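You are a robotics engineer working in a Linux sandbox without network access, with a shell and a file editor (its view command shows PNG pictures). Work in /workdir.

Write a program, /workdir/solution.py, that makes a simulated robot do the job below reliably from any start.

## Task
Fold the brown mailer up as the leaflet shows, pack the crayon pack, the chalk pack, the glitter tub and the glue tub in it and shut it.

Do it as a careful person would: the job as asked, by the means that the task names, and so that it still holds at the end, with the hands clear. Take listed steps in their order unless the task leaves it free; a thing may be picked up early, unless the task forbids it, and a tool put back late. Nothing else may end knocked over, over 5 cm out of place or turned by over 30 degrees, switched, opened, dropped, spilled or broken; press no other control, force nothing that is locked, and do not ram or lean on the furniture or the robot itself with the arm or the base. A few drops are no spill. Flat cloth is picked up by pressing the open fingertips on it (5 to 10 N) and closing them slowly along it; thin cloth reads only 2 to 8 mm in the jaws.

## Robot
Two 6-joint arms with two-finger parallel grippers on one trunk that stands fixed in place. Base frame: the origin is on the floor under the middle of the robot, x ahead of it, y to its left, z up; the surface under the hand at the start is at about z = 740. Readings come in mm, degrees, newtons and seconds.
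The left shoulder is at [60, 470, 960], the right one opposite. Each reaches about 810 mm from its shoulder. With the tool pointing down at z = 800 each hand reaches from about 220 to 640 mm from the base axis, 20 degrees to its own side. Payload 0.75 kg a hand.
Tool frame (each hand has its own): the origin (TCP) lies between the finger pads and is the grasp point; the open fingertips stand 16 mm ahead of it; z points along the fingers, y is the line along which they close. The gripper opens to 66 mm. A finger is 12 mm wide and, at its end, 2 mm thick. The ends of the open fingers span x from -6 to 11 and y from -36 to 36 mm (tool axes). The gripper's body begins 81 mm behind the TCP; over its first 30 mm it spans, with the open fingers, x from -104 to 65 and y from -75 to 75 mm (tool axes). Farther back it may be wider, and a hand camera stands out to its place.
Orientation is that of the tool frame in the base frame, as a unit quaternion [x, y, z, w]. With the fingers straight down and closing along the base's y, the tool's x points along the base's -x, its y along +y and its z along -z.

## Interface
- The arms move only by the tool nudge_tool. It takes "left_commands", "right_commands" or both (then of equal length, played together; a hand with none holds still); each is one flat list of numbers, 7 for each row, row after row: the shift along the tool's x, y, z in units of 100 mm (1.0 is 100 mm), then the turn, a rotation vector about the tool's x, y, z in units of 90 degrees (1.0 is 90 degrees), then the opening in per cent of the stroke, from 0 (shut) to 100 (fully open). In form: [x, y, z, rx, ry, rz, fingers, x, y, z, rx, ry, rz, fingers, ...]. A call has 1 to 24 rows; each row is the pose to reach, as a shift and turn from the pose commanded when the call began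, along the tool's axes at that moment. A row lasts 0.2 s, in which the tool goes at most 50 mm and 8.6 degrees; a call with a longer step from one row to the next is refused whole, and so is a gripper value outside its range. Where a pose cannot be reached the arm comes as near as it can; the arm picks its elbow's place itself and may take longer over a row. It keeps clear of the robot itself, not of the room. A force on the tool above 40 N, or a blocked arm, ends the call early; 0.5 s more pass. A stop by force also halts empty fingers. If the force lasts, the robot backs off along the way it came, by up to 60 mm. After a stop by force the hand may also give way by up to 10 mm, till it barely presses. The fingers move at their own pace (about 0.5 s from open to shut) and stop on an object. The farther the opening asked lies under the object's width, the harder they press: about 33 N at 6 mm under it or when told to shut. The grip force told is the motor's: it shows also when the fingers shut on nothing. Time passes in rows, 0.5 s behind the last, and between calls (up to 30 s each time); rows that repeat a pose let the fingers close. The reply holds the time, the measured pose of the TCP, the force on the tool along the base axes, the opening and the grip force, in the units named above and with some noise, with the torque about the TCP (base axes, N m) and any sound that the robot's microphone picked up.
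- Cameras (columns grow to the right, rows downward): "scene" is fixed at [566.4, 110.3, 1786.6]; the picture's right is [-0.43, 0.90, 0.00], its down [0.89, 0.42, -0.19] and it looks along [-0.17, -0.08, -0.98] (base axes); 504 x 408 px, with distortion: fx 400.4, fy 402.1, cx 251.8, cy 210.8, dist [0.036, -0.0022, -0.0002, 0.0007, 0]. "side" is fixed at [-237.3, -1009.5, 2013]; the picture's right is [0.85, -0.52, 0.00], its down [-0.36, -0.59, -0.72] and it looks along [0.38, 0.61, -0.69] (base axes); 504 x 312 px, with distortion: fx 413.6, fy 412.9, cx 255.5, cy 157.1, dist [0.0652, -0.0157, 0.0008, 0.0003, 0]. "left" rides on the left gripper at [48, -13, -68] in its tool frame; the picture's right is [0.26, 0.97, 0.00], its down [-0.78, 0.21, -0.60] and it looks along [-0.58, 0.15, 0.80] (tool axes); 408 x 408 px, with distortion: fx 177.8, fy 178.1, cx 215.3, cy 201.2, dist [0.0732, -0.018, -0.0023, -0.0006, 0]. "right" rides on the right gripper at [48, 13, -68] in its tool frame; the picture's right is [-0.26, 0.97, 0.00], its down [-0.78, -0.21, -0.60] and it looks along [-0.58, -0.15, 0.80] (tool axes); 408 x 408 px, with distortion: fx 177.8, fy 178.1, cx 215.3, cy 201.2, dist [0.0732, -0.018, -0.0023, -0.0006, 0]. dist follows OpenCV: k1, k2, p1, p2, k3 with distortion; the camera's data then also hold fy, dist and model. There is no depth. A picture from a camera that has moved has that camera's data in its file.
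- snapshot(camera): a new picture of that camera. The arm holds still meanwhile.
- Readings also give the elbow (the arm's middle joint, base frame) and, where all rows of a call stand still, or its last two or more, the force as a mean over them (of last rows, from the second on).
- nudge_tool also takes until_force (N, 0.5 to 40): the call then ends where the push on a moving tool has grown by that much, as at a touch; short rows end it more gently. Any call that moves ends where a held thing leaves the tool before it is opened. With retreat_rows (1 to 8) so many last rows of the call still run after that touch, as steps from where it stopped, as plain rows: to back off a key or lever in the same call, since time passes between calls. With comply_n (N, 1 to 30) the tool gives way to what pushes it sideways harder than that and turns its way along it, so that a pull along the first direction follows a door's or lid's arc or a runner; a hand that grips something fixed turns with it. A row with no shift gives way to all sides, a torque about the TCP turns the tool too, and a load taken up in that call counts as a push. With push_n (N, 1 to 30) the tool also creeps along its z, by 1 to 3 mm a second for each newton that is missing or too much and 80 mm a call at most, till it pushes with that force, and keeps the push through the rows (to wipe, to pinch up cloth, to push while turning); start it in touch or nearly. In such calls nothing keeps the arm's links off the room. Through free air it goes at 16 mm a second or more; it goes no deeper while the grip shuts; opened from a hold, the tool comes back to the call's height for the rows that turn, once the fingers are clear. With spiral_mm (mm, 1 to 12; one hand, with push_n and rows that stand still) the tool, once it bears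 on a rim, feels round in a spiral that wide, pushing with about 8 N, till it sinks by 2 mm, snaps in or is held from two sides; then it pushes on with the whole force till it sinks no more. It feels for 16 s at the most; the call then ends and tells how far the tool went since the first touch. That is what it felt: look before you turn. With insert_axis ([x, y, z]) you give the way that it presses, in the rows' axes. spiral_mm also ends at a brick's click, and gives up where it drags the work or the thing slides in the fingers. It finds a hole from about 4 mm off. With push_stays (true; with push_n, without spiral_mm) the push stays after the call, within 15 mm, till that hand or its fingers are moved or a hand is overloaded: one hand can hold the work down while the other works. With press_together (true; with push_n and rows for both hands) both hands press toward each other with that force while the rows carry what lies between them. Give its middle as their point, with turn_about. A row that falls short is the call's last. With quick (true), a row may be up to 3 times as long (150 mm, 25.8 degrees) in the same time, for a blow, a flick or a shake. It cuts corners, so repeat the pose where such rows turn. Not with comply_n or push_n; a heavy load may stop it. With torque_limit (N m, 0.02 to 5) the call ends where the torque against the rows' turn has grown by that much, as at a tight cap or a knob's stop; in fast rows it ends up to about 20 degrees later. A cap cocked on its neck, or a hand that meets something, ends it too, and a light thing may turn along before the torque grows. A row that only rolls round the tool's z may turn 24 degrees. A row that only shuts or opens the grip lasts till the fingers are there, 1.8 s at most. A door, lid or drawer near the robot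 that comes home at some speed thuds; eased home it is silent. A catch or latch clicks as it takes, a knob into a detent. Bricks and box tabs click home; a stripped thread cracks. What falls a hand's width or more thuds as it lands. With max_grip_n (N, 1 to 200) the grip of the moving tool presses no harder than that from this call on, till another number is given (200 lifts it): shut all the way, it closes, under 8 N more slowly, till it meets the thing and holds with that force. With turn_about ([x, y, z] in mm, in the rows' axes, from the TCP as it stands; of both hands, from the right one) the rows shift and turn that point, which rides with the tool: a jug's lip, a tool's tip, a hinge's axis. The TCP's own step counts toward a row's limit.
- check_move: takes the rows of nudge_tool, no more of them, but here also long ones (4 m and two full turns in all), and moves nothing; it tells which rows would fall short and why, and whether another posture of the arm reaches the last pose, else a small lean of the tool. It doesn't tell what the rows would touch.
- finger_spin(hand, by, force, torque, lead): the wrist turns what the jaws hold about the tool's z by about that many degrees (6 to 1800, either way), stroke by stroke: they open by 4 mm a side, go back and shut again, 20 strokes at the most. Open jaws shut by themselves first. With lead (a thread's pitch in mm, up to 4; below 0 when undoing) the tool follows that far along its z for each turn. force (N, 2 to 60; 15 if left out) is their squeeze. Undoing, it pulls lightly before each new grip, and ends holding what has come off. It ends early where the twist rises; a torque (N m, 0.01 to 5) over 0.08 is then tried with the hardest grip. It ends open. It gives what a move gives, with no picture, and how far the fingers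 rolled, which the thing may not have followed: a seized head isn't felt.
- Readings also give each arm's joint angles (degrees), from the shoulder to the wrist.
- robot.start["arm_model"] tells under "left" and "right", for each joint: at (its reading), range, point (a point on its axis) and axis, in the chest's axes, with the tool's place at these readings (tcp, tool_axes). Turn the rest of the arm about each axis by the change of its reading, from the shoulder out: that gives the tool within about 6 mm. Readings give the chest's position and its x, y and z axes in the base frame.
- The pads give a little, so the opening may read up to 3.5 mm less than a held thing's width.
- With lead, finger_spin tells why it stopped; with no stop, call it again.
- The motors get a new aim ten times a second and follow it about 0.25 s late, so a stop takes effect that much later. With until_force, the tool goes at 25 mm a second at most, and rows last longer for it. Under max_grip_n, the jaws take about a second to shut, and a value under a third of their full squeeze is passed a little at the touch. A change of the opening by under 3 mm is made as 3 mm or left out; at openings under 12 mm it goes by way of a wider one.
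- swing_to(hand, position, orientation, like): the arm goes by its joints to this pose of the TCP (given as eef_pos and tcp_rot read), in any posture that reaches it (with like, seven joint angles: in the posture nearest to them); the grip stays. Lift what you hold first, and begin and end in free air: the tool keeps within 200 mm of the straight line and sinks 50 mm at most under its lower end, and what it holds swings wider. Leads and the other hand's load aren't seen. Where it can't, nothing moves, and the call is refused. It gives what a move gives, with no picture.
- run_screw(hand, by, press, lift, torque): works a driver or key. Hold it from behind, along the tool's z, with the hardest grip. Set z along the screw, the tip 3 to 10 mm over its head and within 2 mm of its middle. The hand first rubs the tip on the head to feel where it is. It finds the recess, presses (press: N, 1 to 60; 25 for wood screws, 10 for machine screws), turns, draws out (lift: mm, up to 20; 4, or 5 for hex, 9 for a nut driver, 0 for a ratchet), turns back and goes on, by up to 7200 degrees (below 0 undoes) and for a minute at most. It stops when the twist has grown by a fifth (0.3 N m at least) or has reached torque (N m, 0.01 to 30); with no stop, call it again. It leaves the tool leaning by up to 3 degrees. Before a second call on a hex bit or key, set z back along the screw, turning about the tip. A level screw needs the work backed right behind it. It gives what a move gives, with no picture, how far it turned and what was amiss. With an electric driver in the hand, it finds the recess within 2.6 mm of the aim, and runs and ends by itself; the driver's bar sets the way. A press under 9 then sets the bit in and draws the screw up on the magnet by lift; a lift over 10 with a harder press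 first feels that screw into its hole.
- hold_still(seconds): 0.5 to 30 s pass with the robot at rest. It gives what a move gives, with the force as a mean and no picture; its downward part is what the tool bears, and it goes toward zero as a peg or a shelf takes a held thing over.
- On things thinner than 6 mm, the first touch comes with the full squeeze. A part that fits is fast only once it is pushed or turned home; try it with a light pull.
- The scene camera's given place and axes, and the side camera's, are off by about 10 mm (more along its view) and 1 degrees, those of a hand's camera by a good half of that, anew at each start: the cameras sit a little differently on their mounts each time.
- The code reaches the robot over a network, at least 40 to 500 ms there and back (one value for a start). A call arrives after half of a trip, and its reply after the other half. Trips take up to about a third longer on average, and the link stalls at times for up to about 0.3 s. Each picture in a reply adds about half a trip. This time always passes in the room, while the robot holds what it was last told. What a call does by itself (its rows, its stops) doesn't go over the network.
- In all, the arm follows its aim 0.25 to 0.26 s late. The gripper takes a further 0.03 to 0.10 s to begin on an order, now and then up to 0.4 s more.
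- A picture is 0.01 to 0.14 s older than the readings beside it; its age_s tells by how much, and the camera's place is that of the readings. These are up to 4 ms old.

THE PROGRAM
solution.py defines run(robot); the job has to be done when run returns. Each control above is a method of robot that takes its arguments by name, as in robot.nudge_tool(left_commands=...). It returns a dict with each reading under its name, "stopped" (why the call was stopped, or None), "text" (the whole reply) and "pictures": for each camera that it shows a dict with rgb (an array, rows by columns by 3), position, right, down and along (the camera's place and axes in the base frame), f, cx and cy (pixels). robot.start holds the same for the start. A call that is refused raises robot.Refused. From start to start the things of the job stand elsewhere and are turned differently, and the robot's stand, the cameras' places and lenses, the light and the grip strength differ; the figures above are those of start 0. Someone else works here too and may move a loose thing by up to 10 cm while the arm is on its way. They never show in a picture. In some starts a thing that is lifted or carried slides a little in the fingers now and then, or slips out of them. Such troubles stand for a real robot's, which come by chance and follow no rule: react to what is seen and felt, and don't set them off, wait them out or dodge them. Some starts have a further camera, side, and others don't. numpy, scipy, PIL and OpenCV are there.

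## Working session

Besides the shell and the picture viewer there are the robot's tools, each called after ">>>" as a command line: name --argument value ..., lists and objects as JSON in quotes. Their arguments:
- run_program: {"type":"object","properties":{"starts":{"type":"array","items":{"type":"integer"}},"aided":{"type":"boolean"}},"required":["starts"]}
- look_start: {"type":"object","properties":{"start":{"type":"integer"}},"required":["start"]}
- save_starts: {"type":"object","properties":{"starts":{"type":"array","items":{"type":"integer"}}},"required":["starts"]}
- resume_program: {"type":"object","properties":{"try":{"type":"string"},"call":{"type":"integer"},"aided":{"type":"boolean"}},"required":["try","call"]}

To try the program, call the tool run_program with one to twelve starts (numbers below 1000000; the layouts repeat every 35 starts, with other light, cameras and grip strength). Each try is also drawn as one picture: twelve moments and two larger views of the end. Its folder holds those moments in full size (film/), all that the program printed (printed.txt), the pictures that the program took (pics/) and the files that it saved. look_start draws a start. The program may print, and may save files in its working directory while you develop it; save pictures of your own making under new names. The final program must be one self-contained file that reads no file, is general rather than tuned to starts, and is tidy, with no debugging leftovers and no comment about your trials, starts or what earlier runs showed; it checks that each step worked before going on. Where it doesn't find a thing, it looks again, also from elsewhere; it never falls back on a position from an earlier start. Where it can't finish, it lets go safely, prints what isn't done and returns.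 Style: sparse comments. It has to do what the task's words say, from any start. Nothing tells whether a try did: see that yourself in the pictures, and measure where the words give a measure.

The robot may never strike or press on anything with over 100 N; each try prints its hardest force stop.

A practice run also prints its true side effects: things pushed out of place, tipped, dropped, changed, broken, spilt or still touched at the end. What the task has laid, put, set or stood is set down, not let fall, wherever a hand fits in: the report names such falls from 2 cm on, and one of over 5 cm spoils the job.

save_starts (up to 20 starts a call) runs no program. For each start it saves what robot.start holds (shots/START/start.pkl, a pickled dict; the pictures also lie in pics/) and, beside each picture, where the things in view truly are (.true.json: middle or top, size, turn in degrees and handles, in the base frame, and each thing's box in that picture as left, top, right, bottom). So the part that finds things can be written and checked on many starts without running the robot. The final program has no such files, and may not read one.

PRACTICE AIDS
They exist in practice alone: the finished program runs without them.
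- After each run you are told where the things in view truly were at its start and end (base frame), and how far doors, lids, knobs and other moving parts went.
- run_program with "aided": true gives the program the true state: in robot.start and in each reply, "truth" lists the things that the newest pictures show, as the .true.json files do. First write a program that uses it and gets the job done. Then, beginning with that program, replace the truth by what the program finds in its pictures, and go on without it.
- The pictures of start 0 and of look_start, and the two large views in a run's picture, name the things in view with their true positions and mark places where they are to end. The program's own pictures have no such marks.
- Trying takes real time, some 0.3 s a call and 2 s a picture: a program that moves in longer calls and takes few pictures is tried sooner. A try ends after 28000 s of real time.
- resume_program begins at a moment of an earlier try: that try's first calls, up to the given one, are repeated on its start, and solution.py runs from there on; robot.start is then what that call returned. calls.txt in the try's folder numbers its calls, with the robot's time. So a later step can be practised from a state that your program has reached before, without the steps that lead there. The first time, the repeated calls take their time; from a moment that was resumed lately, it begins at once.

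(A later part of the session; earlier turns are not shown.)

```bash
cd /workdir; ls; wc -l src/*.py exp.py
```

```text
dq.py
exp.py
geo.py
lay.py
lay2.py
lib0.py
mk.sh
mont.py
old
pics
rect.py
runs
shots
solution.py
src
start0
t2.py
tmp
view.py
  330 src/core.py
  123 src/dev.py
   95 src/prim.py
  342 src/see.py
   75 src/task.py
   33 exp.py
  998 total
```

```bash
cd /workdir; cat src/core.py src/prim.py exp.py
```

```text
"""Fold a roll-end mailer, pack four things from the tray into it and shut it.

Lengths are in mm and angles in degrees. The mailer's frame has u to its right,
v from its front wall toward the lid and w up.
"""
import cv2
import numpy as np
from scipy.ndimage import map_coordinates
from scipy.spatial.transform import Rotation

TABLE = 740.0
OPEN = 66.0
UP = np.array([0.0, 0.0, 1.0])
DOWN = np.diag([-1.0, 1.0, -1.0])
UPPER_ARM, FOREARM, HAND = 305.9, 300.0, 199.7
JOINT_LOW = np.array([-170, -100, 8, -170, 6, -171])
JOINT_HIGH = np.array([170, 68.5, 174, 170, 124, 171])
FRICTION_LAG = np.array([0.1, 0.62, 0.4, 0.1, 0.1, 0.1])
JOINT_STIFFNESS = np.array([69, 265, 260, 60, 115, 60.0])
NO_LOAD = np.zeros(3)
BODY = np.array([(x, s * y, z) for s in (1, -1) for x, y, z in (
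    (28, 75, -78), (-28, 75, -78), (28, 75, -110), (-28, 75, -110), (68, 25, -68), (68, 25, -95),
    (-125, 22, -97), (-125, 22, -150), (-60, 22, -150), (35, 30, -200), (-35, 30, -200))], float)


class Failed(Exception):
    pass


# ---------------------------------------------------------------- geometry

def unit(v):
    v = np.asarray(v, float)
    return v / np.linalg.norm(v)


def sin(a):
    return np.sin(np.radians(a))


def cos(a):
    return np.cos(np.radians(a))


def heading(v):
    return np.degrees(np.arctan2(v[1], v[0]))


def wrap(a, period=360):
    return (a + period / 2) % period - period / 2


def spin(vector):
    return cv2.Rodrigues(np.radians(np.asarray(vector, float)))[0]


def rot(axis, angle):
    return spin(unit(axis) * angle)


def turn_between(a, b):
    return Rotation.from_matrix(b @ a.T).as_rotvec(degrees=True)


def tool_axes(along, closing):
    z = unit(along)
    x = unit(np.cross(closing, z))
    return np.column_stack([x, np.cross(z, x), z])


def fingertip(side=0, width=0.0):
    """The end of one finger's pad (side +-1), or the point between both, in the tool frame."""
    return np.array([4.3, side * width / 2, 16.0])


def put(local, point, axes):
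    """The tool pose that brings a point of the tool frame to a point of the room."""
    return np.asarray(point, float) - axes @ local, axes


# ---------------------------------------------------------------- arms

class Arm:
    """One arm. Poses are true ones: the calibration and the joints' lag are allowed for here."""

    def __init__(self, name, reply):
        self.name = name
        self.sign = -1 if name == "left" else 1
        self.shoulder = np.array([60.0, -470.0 * self.sign, 960.0])
        self.cal = np.zeros(12)
        self.mount = np.zeros(6)
        self.lag = np.column_stack([FRICTION_LAG, np.zeros(6)])
        self.lag_cov = np.array([np.diag([0.25 * b, 0.3]) ** 2 for b in FRICTION_LAG])
        self.drag = np.zeros(6)
        self.opening = OPEN
        self.read(reply)
        self.restart()

    def read(self, reply):
        get = lambda key: np.array(reply[f"{self.name}_{key}"], float)
        self.q = get("joint angles")[[0, 1, 3, 4, 5, 6]]
        self.reading = get("eef_pos"), Rotation.from_quat(get("tcp_rot")).as_matrix()
        self.force = get("wrist_force")
        self.width = float(get("grip_width"))
        self.squeeze = float(get("grip_force"))

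    def restart(self):
        self.sent, self.aim, self.load = self.reading, self.pose, NO_LOAD
        self.drag[:] = 0
        self.lag[:, 1] = 0
        self.lag_cov[:, 1, 1] += 0.25

    @property
    def pose(self):
        return self.correct(self.q, *self.reading, self.cal)

    def tip(self, side=0):
        p, axes = self.pose
        return p + axes @ fingertip(side, self.width)

    def forward(self, q):
        out = np.array([cos(q[0]), self.sign * sin(q[0]), 0])
        upper = out * sin(q[1] + 11.3) + UP * cos(q[1] + 11.3)
        fore = out * sin(q[1] + q[2]) + UP * cos(q[1] + q[2])
        pitch = spin(self.sign * fore * q[3]) @ [-out[1], out[0], 0]
        z = spin(pitch * q[4]) @ fore
        y = spin(self.sign * z * q[5]) @ pitch
        return self.shoulder + UPPER_ARM * upper + FOREARM * fore + HAND * z, tool_axes(z, y)

    def inverse(self, p, axes):
        z = axes[:, 2]
        d = p - HAND * z - self.shoulder
        span = np.linalg.norm(d)
        if not 60 < span < 603:
            return None
        corner = lambda a, b: np.degrees(np.arccos((a * a + span * span - b * b) / (2 * a * span)))
        swept = lambda a, b, about: np.degrees(np.arctan2(np.cross(a, b) @ about, a @ b))
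        out = unit([d[0], d[1], 0])
        slope = np.degrees(np.arccos(d[2] / span))
        upper, lower = slope - corner(UPPER_ARM, FOREARM) - 11.3, slope + corner(FOREARM, UPPER_ARM)
        fore = out * sin(lower) + UP * cos(lower)
        pitch = unit(np.cross(fore, z))
        return np.array([self.sign * heading(d), upper, lower - upper,
                         swept(np.cross(UP, out), pitch, self.sign * fore), swept(fore, z, pitch),
                         swept(pitch, axes[:, 1], self.sign * z)])

    def correct(self, q, p, axes, cal):
        """Where a frame on the hand truly is, given where the motors read it."""
        (p0, a0), (p1, a1), base = self.forward(q), self.forward(q + cal[:6]), spin(cal[9:])
        change = a1 @ a0.T
        return self.shoulder + cal[6:9] + base @ (p1 + change @ (p - p0) - self.shoulder), base @ change @ axes

    def solve(self, p, axes, margin=0):
        base = spin(-self.cal[9:])
        q = self.inverse(self.shoulder + base @ (p - self.shoulder - self.cal[6:9]), base @ axes)
        if q is None:
            return None
        q -= self.cal[:6]
        return q if np.all((q > JOINT_LOW + margin) & (q < JOINT_HIGH - margin)) else None

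    def room(self, poses):
        """How far the worst of these poses is from a joint's limit or the robot's plate; below 0 it won't do."""
        worst = np.inf
        for p, axes, *_ in poses:
            q = self.solve(p, axes)
            if q is None:
                return -1
            body = p + BODY @ axes.T
            plate = np.maximum(body[:, 0] - 186, body[:, 2] - 842).min()
            worst = min(worst, (q - JOINT_LOW).min(), (JOINT_HIGH - q).min(), plate)
        return worst

    def loaded(self, p, axes, load, margin=-1.5):
        """The joints' aim that holds a pose while the fingertips push with a force."""
        q = self.solve(p, axes, margin)
        if q is None or not load.any():
            return q
        tips = np.array([a + b @ fingertip() for a, b in map(self.forward, q + np.vstack([np.zeros(6), 0.01 * np.eye(6)]))])
        levers = (tips[1:] - tips[0]) / 1000 / np.radians(0.01)
        return q + np.degrees(levers @ load / JOINT_STIFFNESS)

    def commands(self, rows):
        """The poses to command, each led by the joints' friction lag, so that the hand follows the rows."""
        last, drag, out = self.loaded(*self.aim, self.load, -5), self.drag, []
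        for p, axes, opening, load in rows:
            q = self.loaded(p, axes, load)
            if q is None:
                raise Failed(f"the {self.name} hand cannot reach {np.round(p)}")
            if last is not None:
                drag = np.clip(drag + (q - last) / 0.15, -1, 1)
            last = q
            out.append((*self.forward(q + self.lag[:, 0] * drag - self.lag[:, 1]), opening, drag))
        return out

    def learn_lag(self, travel):
        sent, reached = self.inverse(*self.sent), self.inverse(*self.reading)
        if sent is None or reached is None or np.abs(reached - sent).max() > 3:
            return
        for j, error in enumerate(reached - sent):
            cov, h = self.lag_cov[j], np.array([-self.drag[j], 1.0])
            cov[1, 1] += (0.05 + min(0.3, 0.0015 * travel)) ** 2
            gain = cov @ h / (h @ cov @ h + 0.1 ** 2)
            self.lag[j] += gain * (error - h @ self.lag[j])
            cov -= np.outer(gain, h @ cov)

    def polar(self, p, axes):
        d = p - HAND * axes[:, 2] - self.shoulder
        local = rot(UP, -heading(d)) @ axes
        across = np.cross(-UP, local[:, 2])
        size = max(np.linalg.norm(across), 1e-9)
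        lean = across / size * np.degrees(np.arctan2(size, -local[2, 2]))
        twist = heading((spin(-lean) @ local @ DOWN)[:, 0])
        return np.array([heading(d), np.hypot(d[0], d[1]), p[2], lean[0], lean[1], twist])

    def unpolar(self, c):
        axes = rot(UP, c[0]) @ spin([c[3], c[4], 0]) @ rot(UP, c[5]) @ DOWN
        rise, radius = c[2] - HAND * axes[2, 2] - self.shoulder[2], c[1]
        while True:
            p = self.shoulder + rot(UP, c[0]) @ [radius, 0, rise] + HAND * axes[:, 2]
            if radius < c[1] - 60 or self.solve(p, axes) is not None:
                return p, axes
            radius -= 3

    def route(self, goal, height=0, opening=None):
        """Waypoints up to a height, round the shoulder and down to the goal."""
        start, end = self.polar(*self.aim), self.polar(*goal)
        above = [np.r_[c[:2], max(c[2], height), c[3:]] for c in (start, end)]
        way = []
        for a, b in ((start, above[0]), above, (above[1], end)):
            shift = np.linalg.norm(self.unpolar(b)[0] - self.unpolar(a)[0])
            swing = abs(b[0] + b[5] - a[0] - a[5]) + np.linalg.norm(b[3:5] - a[3:5])
            n = int(np.ceil(max(shift / 36, swing / 7) - 0.01))
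            way += [(*self.unpolar(a + (b - a) * i / n), opening, NO_LOAD) for i in range(1, n + 1)]
        return way[:-1] + [(*goal, opening, NO_LOAD)]


def subdivide(start, way, step, turn):
    """Rows along waypoints (position, axes[, opening[, load]]); what is left out or None stays as it was."""
    p, axes, opening, load = start
    rows = []
    for waypoint in way:
        p1, axes1, opening1, load1 = (*waypoint, None, None)[:4]
        opening, load1 = opening if opening1 is None else opening1, load if load1 is None else load1
        swing = turn_between(axes, axes1)
        n = max(1, int(np.ceil(max(np.linalg.norm(p1 - p) / step, np.linalg.norm(swing) / turn,
                                   np.linalg.norm(load1 - load) / 5))))
        rows += [(p + (p1 - p) * t, spin(swing * t) @ axes, opening, load + (load1 - load) * t)
                 for t in np.arange(1, n + 1) / n]
        p, axes, load = p1, axes1, load1
    return rows


class Rig:
    def __init__(self, robot):
        self.robot = robot
        self.left, self.right = Arm("left", robot.start), Arm("right", robot.start)
        self.arms = self.left, self.right

    def nudge(self, **arguments):
        reply = self.robot.nudge_tool(**arguments)
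        for arm in self.arms:
            arm.read(reply)
        return reply

    def anchor(self, arm):
        """Nudges are relative to the last command: make that a known pose again. Needs free air."""
        p, axes = arm.sent
        q = arm.q
        reply = self.robot.swing_to(hand=arm.name, position=p.tolist(), like=[*q[:2], 0.0, *q[2:]],
                                    orientation=Rotation.from_matrix(axes).as_quat().tolist())
        arm.read(reply)

    def snapshot(self, camera):
        return self.robot.snapshot(camera=camera)["pictures"][camera]

    def move(self, ways, step=42, turn=8, hold=1, free=False, **options):
        """Play waypoints for one arm or both. Returns False on a force stop."""
        rows = {arm: subdivide((*arm.aim, arm.opening, arm.load), way, step, turn) for arm, way in ways.items()}
        orders = {arm: self.within_limits(arm, rows[arm]) for arm in rows}
        count = max(map(len, orders.values())) + hold
        for order in orders.values():
            order += order[-1:] * (count - len(order))
        origin = {arm: arm.aim[0] for arm in rows}
        size = int(np.ceil(count / np.ceil(count / 24)))
        for first in range(0, count, size):
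            batch = {arm: order[first:first + size] for arm, order in orders.items()}
            reply = self.nudge(**{f"{arm.name}_commands": self.encode(arm, batch[arm]) for arm in batch}, **options)
            for arm, order in batch.items():
                arm.sent, arm.opening, arm.drag, arm.aim, arm.load = order[-1][:2], *order[-1][2:]
            if reply["stopped"] or "approached as far as" in reply["text"]:
                for arm in batch:
                    arm.restart()
                return False
        if free:
            for arm in rows:
                arm.learn_lag(np.linalg.norm(arm.aim[0] - origin[arm]))
        return True

    @staticmethod
    def within_limits(arm, rows):
        last, out = (*arm.sent, arm.opening, NO_LOAD), []
        for row, (p, axes, opening, drag) in zip(rows, arm.commands(rows)):
            out += [(*piece[:3], drag, row[:2], row[3]) for piece in subdivide(last, [(p, axes, opening)], 49, 8.5)]
            last = p, axes, opening, NO_LOAD
        return out

    @staticmethod
    def encode(arm, order):
        p0, axes0 = arm.sent
        return [float(x) for p, axes, opening, *_ in order
                for x in (*axes0.T @ (p - p0) / 100, *axes0.T @ turn_between(axes0, axes) / 90, 100 * opening / OPEN)]

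    def travel(self, goals, height=0, opening=None):
        ways = {arm: arm.route(goal, height, opening) for arm, goal in goals.items()}
        if not self.move(ways, hold=3, free=True):
            raise Failed("a hand was stopped on its way")

    def settle(self, arm, tolerance=0.8, tries=3):
        goal = arm.aim
        for _ in range(tries):
            if np.linalg.norm(arm.pose[0] - goal[0]) < tolerance:
                break
            arm.aim = arm.pose
            self.move({arm: [goal]}, hold=2, free=True)

    def shift(self, arm, by, opening=None, **options):
        return self.move({arm: [(arm.aim[0] + by, arm.aim[1], opening)]}, **options)

    def grip(self, arm, opening, rows=4, **options):
        return self.move({arm: [(*arm.aim, opening)]}, hold=rows, **options)


class Section:
    """The upright plane across a crease. Angles rise from the table outside the crease and go on over it."""

    def __init__(self, box, u, v, out, flip=None, lean=0):
        self.origin, self.out, self.lean = box(u, v, HALF_THICK), box.axes @ [*out, 0], lean
        self.flip = flip or (1 if np.cross(self.out, UP) @ (self.origin - [60, 470, 0]) < 0 else -1)

    def way(self, angle):
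        return self.out * cos(angle) + UP * sin(angle)

    def at(self, *links):
        return self.origin + sum(length * self.way(angle) for length, angle in zip(links[::2], links[1::2]))

    def push(self, down, inward=0):
        return -down * UP - inward * self.out

    def hand(self, point, angle, width=0, finger=0, load=NO_LOAD):
        """The hand pointing back along an angle, with its inner (+1) or outer (-1) fingertip at a point."""
        axes = tool_axes(-self.way(angle), self.way(angle + 90) * self.flip) @ spin([0, self.lean, 0])
        point = point + 4 * sin(abs(self.lean)) * self.way(angle)
        return (*put(fingertip(finger * self.flip, width), point, axes), width, load)


def slot_pose(m, s, lean, w):
    along = -UP * cos(lean) - m.u * sin(lean)
    axes = tool_axes(along, m.v)
    if axes[2, 0] > 0: axes = tool_axes(along, -m.v)
    return put(np.array([8.0, 0, 16.5]), m(95 * s, 0, w), axes)


def carry(job, A, x, y, yaw):
    b = job.box
    places = lambda b: [Mailer(b.x + (x - b.x) * t, b.y + (y - b.y) * t, b.yaw + (yaw - b.yaw) * t, b.angles) for t in np.linspace(0, 1, 7)]
    room, s, lean = max((A.room([slot_pose(m, s, lean, 2) for m in places(b)]), s, lean) for s in (1, -1) for lean in (20, -20))
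    job.travel({A: slot_pose(b, s, lean, 70)}, TABLE + 130, OPEN)
    print('carry', room, s, lean, job.refit([job.look(A)], spread=(6, 6, 2), reaches=(12, 8, 5, 3))[::2]); b = job.box
    job.move({A: [slot_pose(b, s, lean, 8)]}, step=14, hold=2, free=True); job.settle(A)
    job.move({A: [(*slot_pose(b, s, lean, 0.5), OPEN, -4 * UP)]}, step=3, hold=1)
    job.grip(A, 20, rows=2, max_grip_n=12); w0 = A.width
    job.move({A: [(*slot_pose(m, s, lean, 0), None, -6 * UP) for m in places(b)]}, step=20, turn=6, hold=2); w = A.width
    job.grip(A, 46, rows=2, max_grip_n=200); job.move({A: [(A.aim[0] + UP * 70, A.aim[1], None, NO_LOAD)]})
    sync(job, 'left', 'scene', tag='carried w %.1f %.1f' % (w0, w))
    if abs(wrap(job.box.yaw - yaw)) > 6: carry(job, A, x, y, yaw)


def prise(job, A, where, length, grip, tilt, gap=2.5, flip=None, look=True):
    s = Section(job.box, *where, flip)
    inside = 66 - gap - length
    hand = lambda d, w, t, width, load=NO_LOAD: s.hand(s.at(-d, 0, w, 90), 88 + t, width, 1, load)
    job.travel({A: hand(inside, 80, 0, 66)[:2]}, TABLE + 110, OPEN)
    if look: print(job.refit([job.look(A)], spread=(6, 6, 2), reaches=(14, 8, 5, 3))[::2])
    s = Section(job.box, *where, flip)
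    down = 11 + 0.95 * grip
    load = s.push(down, 0.2 * down)
    job.move({A: [hand(inside, 7, 0, 66)]}, step=14, hold=2, free=True); job.settle(A)
    job.move({A: [hand(inside, 1.5, 0, 66), hand(inside, 1.5, 0, 66, load)]}, step=3, hold=1)
    job.grip(A, 42, rows=6, max_grip_n=grip)
    w = A.width
    inside = -(A.tip(s.flip) - s.origin) @ s.out
    show(job, A, 'closed %.1f' % inside, s.flip)
    job.move({A: [(*hand(inside, 1.5, t, w)[:2], 42, load) for t in np.linspace(0, tilt, 8)[1:]]}, step=4, turn=4, hold=0); show(job, A, 'tilt', s.flip)
    truth(job, A.name)
    job.move({A: [(*hand(inside, 1.5, t, w)[:2], 42, s.push(down * f)) for t, f in ((tilt * 0.75, 0.9), (tilt * 0.5, 0.6))]}, step=6, turn=6, hold=0)
    job.move({A: [hand(inside, 1.5, tilt * 0.45, 66, s.push(6)), hand(inside, 1.5, tilt * 0.4, 66, s.push(3)), hand(inside, 8, 10, 66), hand(inside, 70, 5, 66)]}, step=12, turn=6, hold=1, max_grip_n=200)


def clasp(job, A, s, grip=20, down=12):
    """Close the upright hand on a flap that stands a little off the table, which stands it up between the fingers."""
    hand = lambda w, width, load=NO_LOAD: s.hand(s.at(-2, 0, w, 90), 88 if width > 20 else 90, width, 1, load)
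    job.travel({A: hand(45, 66)[:2]}, 0, OPEN)
    job.move({A: [hand(7, 66)]}, step=14, hold=2, free=True); job.settle(A)
    job.move({A: [hand(1.5, 66), hand(1.5, 66, s.push(down))]}, step=3, hold=0)
    job.move({A: [hand(1.5, w, s.push(down)) for w in (62, 58, 54, 48, 42, 36, 30, 24, 18, 13)]}, hold=0, max_grip_n=grip); show(job, A, 'closing', s.flip); truth(job, A.name)
    job.move({A: [(*hand(1.5, 3)[:2], 0, s.push(down))]}, hold=3, max_grip_n=200); show(job, A, 'clasped', s.flip); truth(job, A.name)


def scoop(job, A, where, angle, length):
    s = Section(job.box, *where)
    depth = length * sin(angle) - 3.5
    low = lambda d, w: s.hand(s.at(length * cos(angle) - d, 0, w, 90), 44, 30, -1)
    job.travel({A: low(-10, 10)[:2]}, TABLE + 90, 30); job.settle(A)
    job.move({A: [low(-6, 0.5), low(depth, 0.5)]}, step=6, hold=1)
    r = length - 1.4 * depth - 2
    job.move({A: [(*s.hand(s.at(r, angle + 8), 44, 12)[:2], 12), s.hand(s.at(r, 40), 44, 0)]}, step=3, hold=3, max_grip_n=200)
    return s, r


def swing(s, r, a0, a1, stiffness):
    way = []
    for a in np.linspace(a0, a1, int(abs(a1 - a0) / 7) + 2):
        down = stiffness * np.interp(a, (40, 65, 90, 180), (0.2, 0.35, 1, 1))
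        way.append(s.hand(s.at(r, a), a + 3, 0, 0, s.push(down, 0.28 * down)))
    return way


ROLL = ((15, 100, 2, 0), (30, 113, 2, 0), (45, 128, 3, 0), (60, 144, 5, 1), (70, 152, 9, 2), (80, 159, 13, 3), (90, 162, 14, 3),
        (100, 162, 14, 2), (110, 161, 14, 1), (120, 161, 14, 0), (130, 161, 14, 0), (140, 161, 14, 0), (148, 162, 14, 0))


def roll_poses(box, flip, lean, slide, after):
    s = Section(box, 0, 61.5, (0, -1), flip, lean)
    hand = lambda floor, angle, out, load=NO_LOAD: s.hand(s.at(out, 0, 123, floor, 2, angle), angle, 0, 0, load)
    up = [hand(a, t, slide * min(1, a / 45), s.push(n, h)) for a, t, n, h in ROLL]
    down = [hand(a, t, slide, s.push(n)) for a, t, n in ((135, 160, 10), (120, 155, 7), (105, 146, 5), (90, 132, 3), (80, 122, 1))]
    down += [hand(a, t, after + (slide - after) * f) for a, t, f in ((60, 108, 0.9), (40, 96, 0.7), (20, 90, 0.35), (0, 90, 0))]
    return up, down


def experiment(job, tag):
    L, R = job.arms
    job.anchor(L)
    sync(job)
    flip, lean = -1, 18
    if tag == 'carried':
        carry(job, L, 420, 350, 90); ckpt(job, 'at C')
    if tag in ('carried', 'at C'):
        prise(job, L, (0, -61.5, (0, -1)), 51.5, 11, 50, gap=5, flip=flip)
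        sync(job, 'left', tag='set')
        clasp(job, L, Section(job.box, 0, -61.5, (0, -1), flip, lean))
        sync(job, 'left'); ckpt(job, 'clasped')
    up, down = roll_poses(job.box, flip, lean, 160, 20)
    print(L.room(up + down))
    for part in (up[:2], up[2:4], up[4:6], up[6:9], up[9:]):
        job.move({L: part}, step=22, turn=5, hold=1); show(job, L); truth(job, 'scene')
    job.move({L: down[:5]}, step=22, turn=5, hold=1); truth(job, 'scene')
    job.move({L: down[5:]}, step=22, turn=5, hold=2); sync(job, 'scene', 'left'); ckpt(job, 'rolled')
```

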